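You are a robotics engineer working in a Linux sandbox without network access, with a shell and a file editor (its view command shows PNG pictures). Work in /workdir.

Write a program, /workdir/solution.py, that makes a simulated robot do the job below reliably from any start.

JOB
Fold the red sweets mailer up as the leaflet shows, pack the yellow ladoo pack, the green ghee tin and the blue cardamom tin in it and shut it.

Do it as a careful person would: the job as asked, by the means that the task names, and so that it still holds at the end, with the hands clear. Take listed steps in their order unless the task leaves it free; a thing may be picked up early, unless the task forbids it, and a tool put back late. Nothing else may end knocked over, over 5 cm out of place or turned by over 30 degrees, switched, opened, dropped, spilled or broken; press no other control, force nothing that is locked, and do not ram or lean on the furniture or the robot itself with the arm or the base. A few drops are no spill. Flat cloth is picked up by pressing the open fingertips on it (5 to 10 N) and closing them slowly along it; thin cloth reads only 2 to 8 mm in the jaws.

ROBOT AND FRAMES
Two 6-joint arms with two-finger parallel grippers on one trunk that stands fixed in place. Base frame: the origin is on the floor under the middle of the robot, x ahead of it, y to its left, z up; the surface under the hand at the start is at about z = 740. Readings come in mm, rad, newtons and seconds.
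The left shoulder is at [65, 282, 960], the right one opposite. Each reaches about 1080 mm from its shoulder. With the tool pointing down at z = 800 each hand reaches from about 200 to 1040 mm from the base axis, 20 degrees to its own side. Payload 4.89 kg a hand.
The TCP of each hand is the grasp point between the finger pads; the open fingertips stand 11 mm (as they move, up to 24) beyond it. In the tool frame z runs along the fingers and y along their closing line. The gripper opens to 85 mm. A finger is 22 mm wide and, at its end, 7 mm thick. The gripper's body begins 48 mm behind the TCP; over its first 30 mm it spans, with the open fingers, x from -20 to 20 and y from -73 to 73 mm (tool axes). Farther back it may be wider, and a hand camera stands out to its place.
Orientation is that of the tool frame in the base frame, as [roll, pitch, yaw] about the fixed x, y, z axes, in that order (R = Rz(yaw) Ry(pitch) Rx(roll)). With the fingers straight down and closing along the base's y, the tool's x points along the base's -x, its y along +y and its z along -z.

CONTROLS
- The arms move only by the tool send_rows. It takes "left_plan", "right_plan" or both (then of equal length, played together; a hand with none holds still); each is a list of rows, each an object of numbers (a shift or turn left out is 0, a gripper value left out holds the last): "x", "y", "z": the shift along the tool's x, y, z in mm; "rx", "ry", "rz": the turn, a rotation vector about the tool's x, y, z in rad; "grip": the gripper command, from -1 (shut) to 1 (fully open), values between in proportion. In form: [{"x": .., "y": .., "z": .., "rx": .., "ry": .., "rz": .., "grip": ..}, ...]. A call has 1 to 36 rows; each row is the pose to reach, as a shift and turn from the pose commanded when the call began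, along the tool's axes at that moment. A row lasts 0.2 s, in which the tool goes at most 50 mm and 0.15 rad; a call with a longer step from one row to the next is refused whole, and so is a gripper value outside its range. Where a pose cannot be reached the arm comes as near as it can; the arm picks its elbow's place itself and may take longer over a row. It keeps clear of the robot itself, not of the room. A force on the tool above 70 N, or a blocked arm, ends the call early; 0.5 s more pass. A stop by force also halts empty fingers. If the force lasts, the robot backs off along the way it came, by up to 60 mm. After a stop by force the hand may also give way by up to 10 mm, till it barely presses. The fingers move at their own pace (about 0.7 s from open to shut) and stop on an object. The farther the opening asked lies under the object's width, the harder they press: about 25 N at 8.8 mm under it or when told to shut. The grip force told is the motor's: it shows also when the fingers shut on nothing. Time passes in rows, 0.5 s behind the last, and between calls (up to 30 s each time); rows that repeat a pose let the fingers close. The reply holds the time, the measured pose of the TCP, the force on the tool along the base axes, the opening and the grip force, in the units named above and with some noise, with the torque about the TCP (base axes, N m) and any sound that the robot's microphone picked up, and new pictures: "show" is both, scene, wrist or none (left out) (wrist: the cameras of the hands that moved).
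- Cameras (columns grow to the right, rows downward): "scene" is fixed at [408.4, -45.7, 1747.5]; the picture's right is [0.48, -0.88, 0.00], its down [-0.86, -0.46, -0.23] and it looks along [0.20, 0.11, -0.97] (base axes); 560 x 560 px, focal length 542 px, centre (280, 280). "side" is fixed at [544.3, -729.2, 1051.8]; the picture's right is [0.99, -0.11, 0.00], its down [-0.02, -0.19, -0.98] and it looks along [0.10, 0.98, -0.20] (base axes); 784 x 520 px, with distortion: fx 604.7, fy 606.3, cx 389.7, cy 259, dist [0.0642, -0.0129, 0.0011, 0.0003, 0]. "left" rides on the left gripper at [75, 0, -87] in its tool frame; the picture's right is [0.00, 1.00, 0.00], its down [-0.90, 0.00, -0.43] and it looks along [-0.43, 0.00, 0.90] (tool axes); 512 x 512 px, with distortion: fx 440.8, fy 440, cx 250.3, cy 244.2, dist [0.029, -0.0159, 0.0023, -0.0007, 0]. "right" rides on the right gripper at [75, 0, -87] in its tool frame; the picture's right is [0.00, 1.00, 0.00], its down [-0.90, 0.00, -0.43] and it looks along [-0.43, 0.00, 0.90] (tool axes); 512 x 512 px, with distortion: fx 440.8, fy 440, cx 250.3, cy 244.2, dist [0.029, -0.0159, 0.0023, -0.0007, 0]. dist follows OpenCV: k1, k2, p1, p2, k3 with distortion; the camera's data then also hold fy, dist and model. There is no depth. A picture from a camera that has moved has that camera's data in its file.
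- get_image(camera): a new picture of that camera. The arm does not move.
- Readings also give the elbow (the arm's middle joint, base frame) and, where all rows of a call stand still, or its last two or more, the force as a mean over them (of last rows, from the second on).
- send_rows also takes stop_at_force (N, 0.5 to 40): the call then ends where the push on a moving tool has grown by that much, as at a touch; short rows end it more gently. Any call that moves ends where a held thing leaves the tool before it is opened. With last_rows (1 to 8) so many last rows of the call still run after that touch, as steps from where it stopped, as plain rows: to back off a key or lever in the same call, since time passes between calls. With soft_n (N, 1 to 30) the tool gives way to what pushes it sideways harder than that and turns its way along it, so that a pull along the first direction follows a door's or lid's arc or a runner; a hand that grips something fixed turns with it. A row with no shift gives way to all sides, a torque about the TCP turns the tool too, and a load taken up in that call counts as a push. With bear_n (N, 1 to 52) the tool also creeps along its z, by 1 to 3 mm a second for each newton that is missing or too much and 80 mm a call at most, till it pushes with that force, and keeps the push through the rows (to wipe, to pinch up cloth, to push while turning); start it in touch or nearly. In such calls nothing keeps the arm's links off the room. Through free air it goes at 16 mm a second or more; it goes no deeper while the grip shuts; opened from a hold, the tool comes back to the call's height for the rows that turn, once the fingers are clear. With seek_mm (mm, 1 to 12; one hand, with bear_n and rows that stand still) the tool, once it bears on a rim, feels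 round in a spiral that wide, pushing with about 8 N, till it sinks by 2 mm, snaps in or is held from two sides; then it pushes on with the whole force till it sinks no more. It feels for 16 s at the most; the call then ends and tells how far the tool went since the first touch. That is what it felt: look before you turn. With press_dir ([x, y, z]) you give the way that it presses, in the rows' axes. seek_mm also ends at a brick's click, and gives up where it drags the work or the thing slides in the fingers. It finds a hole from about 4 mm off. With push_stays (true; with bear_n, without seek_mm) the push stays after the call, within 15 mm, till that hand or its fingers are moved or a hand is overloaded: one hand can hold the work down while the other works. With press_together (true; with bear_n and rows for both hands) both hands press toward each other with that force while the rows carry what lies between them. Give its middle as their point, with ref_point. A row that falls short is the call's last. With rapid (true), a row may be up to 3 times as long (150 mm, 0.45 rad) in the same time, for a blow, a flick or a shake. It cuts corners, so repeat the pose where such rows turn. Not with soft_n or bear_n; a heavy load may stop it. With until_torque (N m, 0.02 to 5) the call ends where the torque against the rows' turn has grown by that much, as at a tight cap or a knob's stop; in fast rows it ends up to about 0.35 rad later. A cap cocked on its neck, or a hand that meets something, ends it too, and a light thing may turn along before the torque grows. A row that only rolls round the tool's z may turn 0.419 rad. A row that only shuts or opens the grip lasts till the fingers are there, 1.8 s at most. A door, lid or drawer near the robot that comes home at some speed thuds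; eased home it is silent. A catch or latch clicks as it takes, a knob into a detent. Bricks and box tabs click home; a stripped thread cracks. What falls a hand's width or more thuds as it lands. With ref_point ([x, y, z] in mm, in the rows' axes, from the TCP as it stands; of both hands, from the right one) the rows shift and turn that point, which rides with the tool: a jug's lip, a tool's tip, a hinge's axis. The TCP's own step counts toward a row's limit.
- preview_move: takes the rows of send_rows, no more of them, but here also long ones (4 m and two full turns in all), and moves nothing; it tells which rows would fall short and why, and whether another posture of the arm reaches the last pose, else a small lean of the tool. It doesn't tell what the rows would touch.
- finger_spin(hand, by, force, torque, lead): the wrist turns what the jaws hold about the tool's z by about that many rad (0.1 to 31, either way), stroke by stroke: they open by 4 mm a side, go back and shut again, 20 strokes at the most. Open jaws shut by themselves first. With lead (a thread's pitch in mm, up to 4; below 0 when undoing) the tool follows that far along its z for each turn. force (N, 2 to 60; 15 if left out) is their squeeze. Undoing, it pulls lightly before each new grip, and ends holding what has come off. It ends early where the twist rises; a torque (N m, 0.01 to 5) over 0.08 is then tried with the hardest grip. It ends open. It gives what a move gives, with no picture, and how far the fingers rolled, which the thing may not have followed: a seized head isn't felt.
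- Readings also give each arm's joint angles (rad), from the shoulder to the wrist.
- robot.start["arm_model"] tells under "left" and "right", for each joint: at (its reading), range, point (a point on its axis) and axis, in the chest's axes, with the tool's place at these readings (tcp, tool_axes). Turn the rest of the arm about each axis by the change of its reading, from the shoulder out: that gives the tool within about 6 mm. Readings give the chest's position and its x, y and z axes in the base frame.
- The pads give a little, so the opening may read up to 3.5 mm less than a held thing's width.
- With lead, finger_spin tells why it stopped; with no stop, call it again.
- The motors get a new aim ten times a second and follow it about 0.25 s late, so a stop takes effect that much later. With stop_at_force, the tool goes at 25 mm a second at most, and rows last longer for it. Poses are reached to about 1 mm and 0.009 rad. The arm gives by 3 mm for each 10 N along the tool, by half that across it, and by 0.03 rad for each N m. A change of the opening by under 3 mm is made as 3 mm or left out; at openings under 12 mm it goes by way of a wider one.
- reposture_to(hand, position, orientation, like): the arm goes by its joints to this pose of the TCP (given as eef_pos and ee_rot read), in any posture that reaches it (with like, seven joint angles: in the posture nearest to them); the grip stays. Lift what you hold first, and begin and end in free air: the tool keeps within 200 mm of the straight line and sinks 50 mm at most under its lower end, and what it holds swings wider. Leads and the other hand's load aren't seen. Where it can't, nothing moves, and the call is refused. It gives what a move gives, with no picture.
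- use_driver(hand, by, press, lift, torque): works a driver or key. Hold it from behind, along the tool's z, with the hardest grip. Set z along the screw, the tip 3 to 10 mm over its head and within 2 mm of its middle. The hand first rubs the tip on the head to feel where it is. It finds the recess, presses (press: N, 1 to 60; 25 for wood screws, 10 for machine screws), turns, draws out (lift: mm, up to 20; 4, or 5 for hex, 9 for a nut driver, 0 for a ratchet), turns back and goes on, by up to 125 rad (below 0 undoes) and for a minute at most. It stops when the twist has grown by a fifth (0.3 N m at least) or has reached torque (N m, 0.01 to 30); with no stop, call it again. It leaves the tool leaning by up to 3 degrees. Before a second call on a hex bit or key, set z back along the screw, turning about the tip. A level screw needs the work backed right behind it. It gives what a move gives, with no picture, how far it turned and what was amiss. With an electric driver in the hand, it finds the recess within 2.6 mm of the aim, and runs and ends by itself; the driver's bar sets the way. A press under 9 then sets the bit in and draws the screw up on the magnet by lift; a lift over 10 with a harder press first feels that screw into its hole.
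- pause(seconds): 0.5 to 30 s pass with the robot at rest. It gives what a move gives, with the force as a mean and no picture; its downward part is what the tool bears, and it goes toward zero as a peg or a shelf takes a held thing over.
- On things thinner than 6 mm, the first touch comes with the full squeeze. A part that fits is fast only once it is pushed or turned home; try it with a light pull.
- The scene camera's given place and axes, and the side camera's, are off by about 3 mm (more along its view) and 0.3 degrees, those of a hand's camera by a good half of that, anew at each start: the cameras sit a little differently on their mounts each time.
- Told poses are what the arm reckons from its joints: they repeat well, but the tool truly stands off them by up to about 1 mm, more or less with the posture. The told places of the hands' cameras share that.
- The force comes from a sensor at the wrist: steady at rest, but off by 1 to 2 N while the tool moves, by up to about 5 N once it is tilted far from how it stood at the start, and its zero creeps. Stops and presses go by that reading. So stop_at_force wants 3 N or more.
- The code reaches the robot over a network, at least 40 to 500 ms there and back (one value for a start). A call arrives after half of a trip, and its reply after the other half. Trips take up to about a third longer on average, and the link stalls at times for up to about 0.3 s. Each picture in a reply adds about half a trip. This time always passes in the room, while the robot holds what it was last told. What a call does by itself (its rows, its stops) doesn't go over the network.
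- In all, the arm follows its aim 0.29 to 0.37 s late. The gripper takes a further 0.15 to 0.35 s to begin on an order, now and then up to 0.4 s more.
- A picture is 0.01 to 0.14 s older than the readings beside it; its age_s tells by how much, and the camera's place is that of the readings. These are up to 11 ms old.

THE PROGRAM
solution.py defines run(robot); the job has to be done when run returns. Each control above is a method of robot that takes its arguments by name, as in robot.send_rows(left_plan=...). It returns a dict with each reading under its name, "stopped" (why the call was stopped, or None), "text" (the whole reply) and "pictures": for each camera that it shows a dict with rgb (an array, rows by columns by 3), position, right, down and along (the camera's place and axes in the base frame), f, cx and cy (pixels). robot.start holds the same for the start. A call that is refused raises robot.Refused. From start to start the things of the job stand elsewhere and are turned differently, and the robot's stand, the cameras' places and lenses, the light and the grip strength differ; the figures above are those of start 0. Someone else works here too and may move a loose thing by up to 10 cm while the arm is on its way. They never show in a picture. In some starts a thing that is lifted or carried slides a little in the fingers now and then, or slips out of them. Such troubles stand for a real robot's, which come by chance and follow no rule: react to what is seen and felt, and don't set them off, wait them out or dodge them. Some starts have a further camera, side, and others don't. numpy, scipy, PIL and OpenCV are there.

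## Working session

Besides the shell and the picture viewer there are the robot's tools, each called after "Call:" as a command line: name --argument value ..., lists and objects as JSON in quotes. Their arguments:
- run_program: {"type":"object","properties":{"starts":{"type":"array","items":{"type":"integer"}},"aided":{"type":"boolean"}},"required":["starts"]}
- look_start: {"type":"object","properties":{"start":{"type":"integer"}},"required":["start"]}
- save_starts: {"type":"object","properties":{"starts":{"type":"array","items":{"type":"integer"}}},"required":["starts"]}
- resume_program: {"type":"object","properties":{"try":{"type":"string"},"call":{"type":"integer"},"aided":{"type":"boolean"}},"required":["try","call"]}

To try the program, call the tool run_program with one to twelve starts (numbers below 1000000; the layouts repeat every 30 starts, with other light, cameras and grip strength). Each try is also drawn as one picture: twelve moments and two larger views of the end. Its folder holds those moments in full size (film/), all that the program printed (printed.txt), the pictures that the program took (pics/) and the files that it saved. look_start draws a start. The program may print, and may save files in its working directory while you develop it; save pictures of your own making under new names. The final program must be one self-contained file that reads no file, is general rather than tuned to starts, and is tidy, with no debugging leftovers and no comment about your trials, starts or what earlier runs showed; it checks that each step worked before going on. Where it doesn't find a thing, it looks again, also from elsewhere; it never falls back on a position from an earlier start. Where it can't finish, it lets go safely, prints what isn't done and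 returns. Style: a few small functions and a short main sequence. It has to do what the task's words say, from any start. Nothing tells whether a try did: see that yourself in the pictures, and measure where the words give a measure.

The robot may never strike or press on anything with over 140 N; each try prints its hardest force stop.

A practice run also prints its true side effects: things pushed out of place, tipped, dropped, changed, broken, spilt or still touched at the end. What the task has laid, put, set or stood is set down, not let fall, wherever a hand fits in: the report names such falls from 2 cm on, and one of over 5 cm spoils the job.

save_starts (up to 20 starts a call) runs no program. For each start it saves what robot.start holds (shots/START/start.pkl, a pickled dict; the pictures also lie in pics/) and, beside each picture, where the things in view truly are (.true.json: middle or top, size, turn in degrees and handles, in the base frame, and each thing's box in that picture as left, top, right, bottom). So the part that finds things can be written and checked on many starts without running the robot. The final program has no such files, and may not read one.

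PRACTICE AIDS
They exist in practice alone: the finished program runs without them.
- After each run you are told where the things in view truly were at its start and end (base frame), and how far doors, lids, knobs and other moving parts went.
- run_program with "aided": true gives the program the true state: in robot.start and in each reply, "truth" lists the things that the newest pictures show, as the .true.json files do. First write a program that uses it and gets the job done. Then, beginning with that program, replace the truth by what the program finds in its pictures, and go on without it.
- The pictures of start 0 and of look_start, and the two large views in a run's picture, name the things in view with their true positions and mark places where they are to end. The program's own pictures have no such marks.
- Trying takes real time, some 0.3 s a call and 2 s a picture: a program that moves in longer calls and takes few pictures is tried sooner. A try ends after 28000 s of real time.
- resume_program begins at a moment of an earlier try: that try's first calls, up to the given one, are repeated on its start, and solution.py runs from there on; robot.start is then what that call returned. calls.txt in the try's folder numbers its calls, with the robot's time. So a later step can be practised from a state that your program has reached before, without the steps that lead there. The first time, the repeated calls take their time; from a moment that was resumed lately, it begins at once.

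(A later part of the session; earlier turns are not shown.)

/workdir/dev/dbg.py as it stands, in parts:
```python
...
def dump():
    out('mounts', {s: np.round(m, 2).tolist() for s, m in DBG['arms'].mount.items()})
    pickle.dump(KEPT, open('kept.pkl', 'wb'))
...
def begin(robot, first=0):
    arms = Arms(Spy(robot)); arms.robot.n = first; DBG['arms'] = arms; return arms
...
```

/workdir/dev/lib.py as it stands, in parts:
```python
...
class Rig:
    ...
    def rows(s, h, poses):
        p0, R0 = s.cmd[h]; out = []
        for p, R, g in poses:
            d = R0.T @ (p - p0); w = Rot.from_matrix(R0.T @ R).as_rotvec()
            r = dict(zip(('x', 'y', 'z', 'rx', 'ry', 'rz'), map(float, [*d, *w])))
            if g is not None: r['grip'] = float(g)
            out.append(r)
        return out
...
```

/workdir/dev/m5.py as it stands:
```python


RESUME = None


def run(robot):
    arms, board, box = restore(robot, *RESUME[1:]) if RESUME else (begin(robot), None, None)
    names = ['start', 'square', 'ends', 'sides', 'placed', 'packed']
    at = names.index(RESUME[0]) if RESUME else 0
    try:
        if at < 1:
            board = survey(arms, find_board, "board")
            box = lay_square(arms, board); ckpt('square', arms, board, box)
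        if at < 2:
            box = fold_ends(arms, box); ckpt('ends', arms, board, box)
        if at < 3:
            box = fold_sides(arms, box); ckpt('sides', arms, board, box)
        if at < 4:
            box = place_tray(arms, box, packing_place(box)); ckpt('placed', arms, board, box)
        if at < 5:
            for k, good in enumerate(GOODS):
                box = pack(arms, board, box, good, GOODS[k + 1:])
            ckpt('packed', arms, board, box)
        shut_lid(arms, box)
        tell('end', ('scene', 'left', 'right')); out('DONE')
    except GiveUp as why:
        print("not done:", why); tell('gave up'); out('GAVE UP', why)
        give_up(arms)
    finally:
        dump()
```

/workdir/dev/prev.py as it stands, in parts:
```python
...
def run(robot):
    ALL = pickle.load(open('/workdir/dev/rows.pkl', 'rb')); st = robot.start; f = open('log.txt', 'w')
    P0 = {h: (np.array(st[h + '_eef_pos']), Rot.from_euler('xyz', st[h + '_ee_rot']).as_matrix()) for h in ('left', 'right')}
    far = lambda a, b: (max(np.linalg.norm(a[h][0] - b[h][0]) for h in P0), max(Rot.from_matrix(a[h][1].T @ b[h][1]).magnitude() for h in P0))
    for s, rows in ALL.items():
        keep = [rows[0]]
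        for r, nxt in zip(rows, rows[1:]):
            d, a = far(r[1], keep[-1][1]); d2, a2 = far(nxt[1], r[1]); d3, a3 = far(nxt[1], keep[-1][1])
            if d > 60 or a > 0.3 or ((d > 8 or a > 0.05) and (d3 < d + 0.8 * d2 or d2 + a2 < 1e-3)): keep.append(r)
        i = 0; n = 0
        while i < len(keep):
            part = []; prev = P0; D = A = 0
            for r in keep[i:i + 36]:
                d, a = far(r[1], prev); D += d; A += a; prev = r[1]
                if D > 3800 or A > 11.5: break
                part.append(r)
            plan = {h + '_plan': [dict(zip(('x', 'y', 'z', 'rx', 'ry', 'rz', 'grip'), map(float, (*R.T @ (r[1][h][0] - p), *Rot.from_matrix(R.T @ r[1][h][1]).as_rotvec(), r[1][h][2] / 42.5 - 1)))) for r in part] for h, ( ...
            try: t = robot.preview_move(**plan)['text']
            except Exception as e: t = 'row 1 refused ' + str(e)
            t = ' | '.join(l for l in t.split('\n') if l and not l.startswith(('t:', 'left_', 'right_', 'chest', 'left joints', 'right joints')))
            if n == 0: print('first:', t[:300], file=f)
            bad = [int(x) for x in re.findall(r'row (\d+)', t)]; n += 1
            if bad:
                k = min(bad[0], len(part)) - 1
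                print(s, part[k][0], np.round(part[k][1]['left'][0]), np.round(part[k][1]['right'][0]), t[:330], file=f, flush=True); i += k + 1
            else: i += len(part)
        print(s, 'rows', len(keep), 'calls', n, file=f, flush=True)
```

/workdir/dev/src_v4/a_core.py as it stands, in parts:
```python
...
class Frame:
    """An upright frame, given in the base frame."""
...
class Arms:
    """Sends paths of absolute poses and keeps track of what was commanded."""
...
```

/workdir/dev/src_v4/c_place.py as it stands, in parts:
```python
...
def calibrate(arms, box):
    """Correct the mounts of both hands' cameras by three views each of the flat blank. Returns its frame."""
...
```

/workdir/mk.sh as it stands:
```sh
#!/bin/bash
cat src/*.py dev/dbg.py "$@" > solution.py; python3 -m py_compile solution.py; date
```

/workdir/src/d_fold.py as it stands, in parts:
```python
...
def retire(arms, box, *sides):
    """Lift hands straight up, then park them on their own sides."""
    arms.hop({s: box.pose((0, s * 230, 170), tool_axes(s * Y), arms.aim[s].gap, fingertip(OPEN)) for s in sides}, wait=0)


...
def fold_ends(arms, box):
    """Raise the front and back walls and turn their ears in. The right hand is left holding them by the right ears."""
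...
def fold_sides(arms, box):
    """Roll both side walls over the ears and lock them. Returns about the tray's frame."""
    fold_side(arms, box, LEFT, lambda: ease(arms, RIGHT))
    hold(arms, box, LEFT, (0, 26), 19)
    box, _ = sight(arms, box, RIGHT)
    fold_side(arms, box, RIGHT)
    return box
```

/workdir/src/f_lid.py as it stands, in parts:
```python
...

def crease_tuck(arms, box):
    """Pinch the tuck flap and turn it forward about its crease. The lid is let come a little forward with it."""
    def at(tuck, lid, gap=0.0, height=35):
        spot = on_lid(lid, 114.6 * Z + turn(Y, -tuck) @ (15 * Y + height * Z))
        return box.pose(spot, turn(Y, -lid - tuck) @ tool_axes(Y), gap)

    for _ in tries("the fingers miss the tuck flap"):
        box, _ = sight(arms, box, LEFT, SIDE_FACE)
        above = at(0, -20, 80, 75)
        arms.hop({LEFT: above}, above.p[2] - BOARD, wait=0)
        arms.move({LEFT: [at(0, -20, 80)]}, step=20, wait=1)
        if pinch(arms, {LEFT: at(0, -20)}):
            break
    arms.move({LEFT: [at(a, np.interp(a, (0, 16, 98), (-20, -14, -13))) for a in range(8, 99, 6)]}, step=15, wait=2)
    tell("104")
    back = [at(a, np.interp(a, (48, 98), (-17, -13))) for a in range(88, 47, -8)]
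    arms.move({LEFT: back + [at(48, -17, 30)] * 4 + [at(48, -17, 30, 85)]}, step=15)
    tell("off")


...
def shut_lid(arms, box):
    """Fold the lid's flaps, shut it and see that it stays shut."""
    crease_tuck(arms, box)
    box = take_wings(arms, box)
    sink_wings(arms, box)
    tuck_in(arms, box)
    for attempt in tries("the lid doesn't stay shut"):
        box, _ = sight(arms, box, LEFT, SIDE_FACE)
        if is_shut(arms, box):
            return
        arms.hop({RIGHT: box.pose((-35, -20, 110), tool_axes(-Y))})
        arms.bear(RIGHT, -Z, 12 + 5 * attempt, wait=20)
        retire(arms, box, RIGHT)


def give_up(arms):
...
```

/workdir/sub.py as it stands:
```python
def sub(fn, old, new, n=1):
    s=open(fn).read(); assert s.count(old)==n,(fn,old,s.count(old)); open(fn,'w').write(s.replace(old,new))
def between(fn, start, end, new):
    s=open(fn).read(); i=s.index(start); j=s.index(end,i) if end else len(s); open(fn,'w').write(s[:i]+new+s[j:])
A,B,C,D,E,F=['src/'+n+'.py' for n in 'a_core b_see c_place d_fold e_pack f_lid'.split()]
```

Call:
run_program --starts '[0]' --aided true

```text
start 0: the program ran to its end; ended at 2 s after 18 calls; force stops 0; side effects: none; picture: runs/055_start0/film.png
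truly, at the start (base frame, mm): red sweets mailer middle [600.0, 219.0, 753.0], turned -89.0 degrees; yellow ladoo pack middle [768.0, -110.0, 770.0], turned 34.0 degrees; red sweets mailer inside top [604.0, 219.0, 755.0], turned -89.0 degrees; green ghee tin middle [697.0, 12.0, 770.0], turned 160.0 degrees; blue cardamom tin middle [580.0, -134.0, 767.0], turned -45.0 degrees; red sweets mailer left front ear middle [508.0, 333.0, 753.0], turned to -0.0 degrees (shut 90.0, open 0.0); red sweets mailer front wall middle [509.0, 217.0, 753.0], turned to 0.0 degrees (shut 90.0, open 0.0); red sweets mailer left outer wall middle [597.0, 344.0, 753.0], turned to 0.0 degrees (shut 90.0, open 0.0); red sweets mailer left wall top middle [597.0, 378.0, 753.0], turned to -0.0 degrees (shut 90.0, open 0.0); red sweets mailer left inner wall middle [596.0, 413.0, 753.0], turned to -0.0 degrees (shut 90.0, open 0.0); red sweets mailer left back ear middle [687.0, 336.0, 753.0], turned to 0.0 degrees (shut 90.0, open 0.0); red sweets mailer back wall middle [690.0, 220.0, 753.0], turned to -0.0 degrees (shut 90.0, open 0.0); red sweets mailer right front ear middle [512.0, 101.0, 753.0], turned to -0.0 degrees (shut 90.0, open 0.0); red sweets mailer right outer wall middle [602.0, 94.0, 753.0], turned to 0.0 degrees (shut 90.0, open 0.0); pale packing board middle [684.0, 145.0, 746.0], turned -89.0 degrees; red sweets mailer right inner wall middle [603.0, 24.0, 753.0], turned to -0.0 degrees (shut 90.0, open 0.0)
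truly, at the end (base frame, mm): red sweets mailer middle [600.0, 219.0, 753.0], turned -89.0 degrees; yellow ladoo pack middle [768.0, -110.0, 770.0], turned 34.0 degrees; red sweets mailer inside top [604.0, 219.0, 755.0], turned -89.0 degrees; green ghee tin middle [697.0, 12.0, 770.0], turned 160.0 degrees; blue cardamom tin middle [580.0, -134.0, 767.0], turned -45.0 degrees; red sweets mailer left front ear middle [508.0, 333.0, 753.0], turned to -0.0 degrees (shut 90.0, open 0.0); red sweets mailer front wall middle [509.0, 217.0, 753.0], turned to 0.0 degrees (shut 90.0, open 0.0); red sweets mailer left outer wall middle [597.0, 344.0, 753.0], turned to 0.0 degrees (shut 90.0, open 0.0); red sweets mailer left wall top middle [597.0, 378.0, 753.0], turned to -0.0 degrees (shut 90.0, open 0.0); red sweets mailer left inner wall middle [596.0, 413.0, 753.0], turned to -0.0 degrees (shut 90.0, open 0.0); red sweets mailer left back ear middle [687.0, 336.0, 753.0], turned to 0.0 degrees (shut 90.0, open 0.0); red sweets mailer back wall middle [690.0, 220.0, 753.0], turned to -0.0 degrees (shut 90.0, open 0.0); red sweets mailer right front ear middle [512.0, 101.0, 753.0], turned to -0.0 degrees (shut 90.0, open 0.0); red sweets mailer right outer wall middle [602.0, 94.0, 753.0], turned to 0.0 degrees (shut 90.0, open 0.0); pale packing board middle [684.0, 145.0, 746.0], turned -89.0 degrees; red sweets mailer right inner wall middle [603.0, 24.0, 753.0], turned to -0.0 degrees (shut 90.0, open 0.0)
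truly, parts that move: red sweets mailer left front ear turns from 90 (shut) to 0 (open) degrees: -0 at the start, -0 to -0 on the way, -0 at the end; red sweets mailer front wall turns from 90 (shut) to 0 (open) degrees: 0 at the start, 0 to 0 on the way, 0 at the end; red sweets mailer left outer wall turns from 90 (shut) to 0 (open) degrees: 0 at the start, 0 to 0 on the way, 0 at the end; red sweets mailer left wall top turns from 90 (shut) to 0 (open) degrees: -0 at the start, -0 to -0 on the way, -0 at the end; red sweets mailer left inner wall turns from 90 (shut) to 0 (open) degrees: -0 at the start, -0 to -0 on the way, -0 at the end; red sweets mailer left back ear turns from 90 (shut) to 0 (open) degrees: 0 at the start, 0 to 0 on the way, 0 at the end; red sweets mailer back wall turns from 90 (shut) to 0 (open) degrees: -0 at the start, -0 to -0 on the way, -0 at the end; red sweets mailer right front ear turns from 90 (shut) to 0 (open) degrees: -0 at the start, -0 to -0 on the way, -0 at the end
```

```bash
cd /workdir && cut -c1-420 runs/055*/log.txt | head -30
```

```text
first: every row is in reach
3 fold_ends>fold_ears>fold_flap><lambda>>fold_front_ear [385. 337. 800.] [492. 197. 783.] left hand would fall short: row 12, 17, 18, 19 (row 12: the arm would meet the robot's body; short by 4.0 mm and 0.035 rad; another posture of the arm reaches the last pose)
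3 fold_ends>fold_ears>fold_flap><lambda>>fold_front_ear [384. 310. 799.] [492. 197. 783.] left hand would fall short: row 5, 6, 7 (row 5: the arm would meet the robot's body; short by 17.0 mm and 0.0 rad; another posture of the arm reaches the last pose)
3 fold_sides>fold_side>lock_wall [473. 320. 787.] [466. 142. 832.] left hand would fall short: row 22, 23, 24, 25 (row 22: the arm would meet the robot's body; short by 4.0 mm and 0.0 rad; another posture of the arm reaches the last pose)
3 fold_sides>fold_side>lock_wall [473. 320. 777.] [466. 142. 832.] left hand would fall short: row 1, 2, 3 (row 1: the arm would meet the robot's body; short by 5.0 mm and 0.017 rad; another posture of the arm reaches the last pose)
3 fold_sides>fold_side>lock_wall [473. 320. 767.] [466. 142. 832.] left hand would fall short: row 1, 2 (row 1: the arm would meet the robot's body; short by 9.0 mm and 0.017 rad; another posture of the arm reaches the last pose)
3 fold_sides>fold_side>lock_wall [473. 320. 757.] [466. 142. 832.] left hand would fall short: row 1 (row 1: the arm would meet the robot's body; short by 14.0 mm and 0.035 rad; another posture of the arm reaches the last pose)
3 rows 471 calls 18
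```

```bash
cd /workdir; python3 - <<'EOF'
from sub import *
sub(F,'''    crease_tuck(arms, box)
    box = take''','''    retire(arms, box, RIGHT)
    crease_tuck(arms, box)
    box = take''')
sub('dev/prev.py',"""                print(s, part[k][0], np.round(part[k][1]['left'][0]), np.round(part[k][1]['right'][0]), t[:330], file=f, flush=True); i += k + 1
""","""                key = t[0].upper() + ':' + part[k][0].split('>')[-1] + ':' + ('body' if 'body' in t else 'post' if 'this posture' in t else 'far' if 'far' in t or 'reach' in t[:90] else t[30:90])
                m = re.search(r'short by ([0-9.]+) mm and ([0-9.]+)', t); v = float(m.group(1)) + 100 * float(m.group(2)) if m else 0
                found[key] = max(found.get(key, 0), v); i += k + 1
""")
sub('dev/prev.py',"i = 0; n = 0","i = 0; n = 0; found = {}")
sub('dev/prev.py',"            if n == 0: print('first:', t[:300], file=f)\n","")
sub('dev/prev.py',"print(s, 'rows', len(keep), 'calls', n, file=f, flush=True)","print(s, *[f'{k}={v:.0f}' for k, v in found.items()], file=f, flush=True)")
EOF
cat > dev/dry8.py <<'EOF'
import sys; sys.path.insert(0,'/workdir')
import numpy as np, solution as S, pickle
from dev import dry
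class V:
    red=None
    def at(s,*a,**k): return np.zeros(1)
S.Arms.look=lambda *a:V(); S.keep=S.compare=S.dump=S.out=lambda *a:None
dry.judge=lambda *a:{}
ALL={}
def go(x,y,yaw,lid=False):
    box=S.Frame((x,y,752),yaw); S.fit_mailer=lambda *a,**k:box
    def fn(robot):
        arms=S.begin(robot); S.retire(arms,box,1,-1)
        if lid: S.shut_lid(arms,box)
        else: S.calibrate(arms,box); S.fold_ends(arms,box); S.fold_sides(arms,box)
    dry.dry(x,y,0,0,yaw,fn,show=False); ALL[('lid',x,y,yaw) if lid else (x,y,yaw)]=dry.ROWS
exec(sys.argv[1])
pickle.dump(ALL,open('/workdir/dev/rows.pkl','wb')); print(len(ALL))
EOF
./mk.sh dev/m5.py; python3 -m dev.dry8 "
for x in (455,470,485,500,520):
  for y in (80,140,190,230,265):
    for yaw in (-8,0,8): go(x,y,yaw)
for x in (595,615):
  for y in (140,225,245):
    for yaw in (4,12): go(x,y,yaw)
for x in (550,580):
  for y in (70,175):
    for yaw in (-6,6): go(x,y,yaw,True)
"; cp dev/prev.py solution.py
```

```text
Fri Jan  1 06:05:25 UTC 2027
95
```

Call:
run_program --starts '[0]'

```text
start 0: the program ran to its end; ended at 104 s after 776 calls; force stops 0; side effects: none; picture: runs/056_start0/film.png
truly, at the start (base frame, mm): red sweets mailer middle [600.0, 219.0, 753.0], turned -89.0 degrees; yellow ladoo pack middle [768.0, -110.0, 770.0], turned 34.0 degrees; red sweets mailer inside top [604.0, 219.0, 755.0], turned -89.0 degrees; green ghee tin middle [697.0, 12.0, 770.0], turned 160.0 degrees; blue cardamom tin middle [580.0, -134.0, 767.0], turned -45.0 degrees; red sweets mailer left front ear middle [508.0, 333.0, 753.0], turned to -0.0 degrees (shut 90.0, open 0.0); red sweets mailer front wall middle [509.0, 217.0, 753.0], turned to 0.0 degrees (shut 90.0, open 0.0); red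 sweets mailer left outer wall middle [597.0, 344.0, 753.0], turned to 0.0 degrees (shut 90.0, open 0.0); red sweets mailer left wall top middle [597.0, 378.0, 753.0], turned to -0.0 degrees (shut 90.0, open 0.0); red sweets mailer left inner wall middle [596.0, 413.0, 753.0], turned to -0.0 degrees (shut 90.0, open 0.0); red sweets mailer left back ear middle [687.0, 336.0, 753.0], turned to 0.0 degrees (shut 90.0, open 0.0); red sweets mailer back wall middle [690.0, 220.0, 753.0], turned to -0.0 degrees (shut 90.0, open 0.0); red sweets mailer right front ear middle [512.0, 101.0, 753.0], turned to -0.0 degrees (shut 90.0, open 0.0); red sweets mailer right outer wall middle [602.0, 94.0, 753.0], turned to 0.0 degrees (shut 90.0, open 0.0); pale packing board middle [684.0, 145.0, 746.0], turned -89.0 degrees; red sweets mailer right inner wall middle [603.0, 24.0, 753.0], turned to -0.0 degrees (shut 90.0, open 0.0)
truly, at the end (base frame, mm): red sweets mailer middle [600.0, 219.0, 753.0], turned -89.0 degrees; yellow ladoo pack middle [768.0, -110.0, 770.0], turned 34.0 degrees; red sweets mailer inside top [604.0, 219.0, 755.0], turned -89.0 degrees; green ghee tin middle [697.0, 12.0, 770.0], turned 160.0 degrees; blue cardamom tin middle [580.0, -134.0, 767.0], turned -45.0 degrees; red sweets mailer left front ear middle [508.0, 333.0, 753.0], turned to -0.0 degrees (shut 90.0, open 0.0); red sweets mailer front wall middle [509.0, 217.0, 753.0], turned to 0.0 degrees (shut 90.0, open 0.0); red sweets mailer left outer wall middle [597.0, 344.0, 753.0], turned to 0.0 degrees (shut 90.0, open 0.0); red sweets mailer left wall top middle [597.0, 378.0, 753.0], turned to -0.0 degrees (shut 90.0, open 0.0); red sweets mailer left inner wall middle [596.0, 413.0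, 753.0], turned to -0.0 degrees (shut 90.0, open 0.0); red sweets mailer left back ear middle [687.0, 336.0, 753.0], turned to 0.0 degrees (shut 90.0, open 0.0); red sweets mailer back wall middle [690.0, 220.0, 753.0], turned to -0.0 degrees (shut 90.0, open 0.0); red sweets mailer right front ear middle [512.0, 101.0, 753.0], turned to -0.0 degrees (shut 90.0, open 0.0); red sweets mailer right outer wall middle [602.0, 94.0, 753.0], turned to 0.0 degrees (shut 90.0, open 0.0); pale packing board middle [684.0, 145.0, 746.0], turned -89.0 degrees; red sweets mailer right inner wall middle [603.0, 24.0, 753.0], turned to -0.0 degrees (shut 90.0, open 0.0)
truly, parts that move: red sweets mailer left front ear turns from 90 (shut) to 0 (open) degrees: -0 at the start, -0 to -0 on the way, -0 at the end; red sweets mailer front wall turns from 90 (shut) to 0 (open) degrees: 0 at the start, 0 to 0 on the way, 0 at the end; red sweets mailer left outer wall turns from 90 (shut) to 0 (open) degrees: 0 at the start, 0 to 0 on the way, 0 at the end; red sweets mailer left wall top turns from 90 (shut) to 0 (open) degrees: -0 at the start, -0 to -0 on the way, -0 at the end; red sweets mailer left inner wall turns from 90 (shut) to 0 (open) degrees: -0 at the start, -0 to -0 on the way, -0 at the end; red sweets mailer left back ear turns from 90 (shut) to 0 (open) degrees: 0 at the start, 0 to 0 on the way, 0 at the end; red sweets mailer back wall turns from 90 (shut) to 0 (open) degrees: -0 at the start, -0 to -0 on the way, -0 at the end; red sweets mailer right front ear turns from 90 (shut) to 0 (open) degrees: -0 at the start, -0 to -0 on the way, -0 at the end
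```

```bash
cd /workdir && sed 's/fold_front_ear/ear/g; s/lock_wall/lock/g' runs/056*/log.txt | cut -c1-200
```

```text
(455, 80, -8)
(455, 80, 0)
(455, 80, 8)
(455, 140, -8)
(455, 140, 0)
(455, 140, 8)
(455, 190, -8)
(455, 190, 0)
(455, 190, 8)
(455, 230, -8) L:ear:body=29 L:lock:body=18
(455, 230, 0) L:ear:body=15 L:lock:body=24
(455, 230, 8) L:ear:body=20 L:lock:body=24
(455, 265, -8) L:ear:body=26 L:lock:body=27
(455, 265, 0) L:ear:body=32 L:retire:body=4 L:lock:body=34
(455, 265, 8) L:ear:body=32 L:retire:body=23 L:lock:body=36
(470, 80, -8)
(470, 80, 0)
(470, 80, 8)
(470, 140, -8)
(470, 140, 0)
(470, 140, 8)
(470, 190, -8)
(470, 190, 0)
(470, 190, 8)
(470, 230, -8)
(470, 230, 0) L:lock:body=8
(470, 230, 8) L:ear:body=6 L:lock:body=7
(470, 265, -8) L:ear:body=11 L:lock:body=12
(470, 265, 0) L:ear:body=36 L:lock:body=20
(470, 265, 8) L:ear:body=16 L:lock:body=26
(485, 80, -8)
(485, 80, 0)
(485, 80, 8)
(485, 140, -8)
(485, 140, 0)
(485, 140, 8)
(485, 190, -8)
(485, 190, 0)
(485, 190, 8)
(485, 230, -8)
(485, 230, 0)
(485, 230, 8)
(485, 265, -8)
(485, 265, 0) L:lock:body=4
(485, 265, 8) L:lock:body=7
(500, 80, -8)
(500, 80, 0)
(500, 80, 8)
(500, 140, -8)
(500, 140, 0)
(500, 140, 8)
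(500, 190, -8)
(500, 190, 0)
(500, 190, 8)
(500, 230, -8)
(500, 230, 0)
(500, 230, 8)
(500, 265, -8)
(500, 265, 0)
(500, 265, 8)
(520, 80, -8)
(520, 80, 0)
(520, 80, 8)
(520, 140, -8)
(520, 140, 0)
(520, 140, 8)
(520, 190, -8)
(520, 190, 0)
(520, 190, 8)
(520, 230, -8)
(520, 230, 0)
(520, 230, 8)
(520, 265, -8)
(520, 265, 0)
(520, 265, 8)
(595, 140, 4)
(595, 140, 12)
(595, 225, 4)
(595, 225, 12)
(595, 245, 4)
(595, 245, 12)
(615, 140, 4)
(615, 140, 12)
(615, 225, 4)
(615, 225, 12)
(615, 245, 4)
(615, 245, 12)
('lid', 550, 70, -6)
('lid', 550, 70, 6)
('lid', 550, 175, -6) L:leave_wing:body=39 L:tuck_in:body=14
('lid', 550, 175, 6) L:leave_wing:body=12 L:tuck_in:body=10
('lid', 580, 70, -6)
('lid', 580, 70, 6)
('lid', 580, 175, -6)
('lid', 580, 175, 6)
```

```bash
cd /workdir && wc -l src/*.py dev/m5.py dev/dbg.py && cat mk.sh
```

```text
  184 src/a_core.py
  205 src/b_see.py
   90 src/c_place.py
  293 src/d_fold.py
  146 src/e_pack.py
  134 src/f_lid.py
   30 dev/m5.py
   59 dev/dbg.py
 1141 total
#!/bin/bash
cat src/*.py dev/dbg.py "$@" > solution.py; python3 -m py_compile solution.py; date
```

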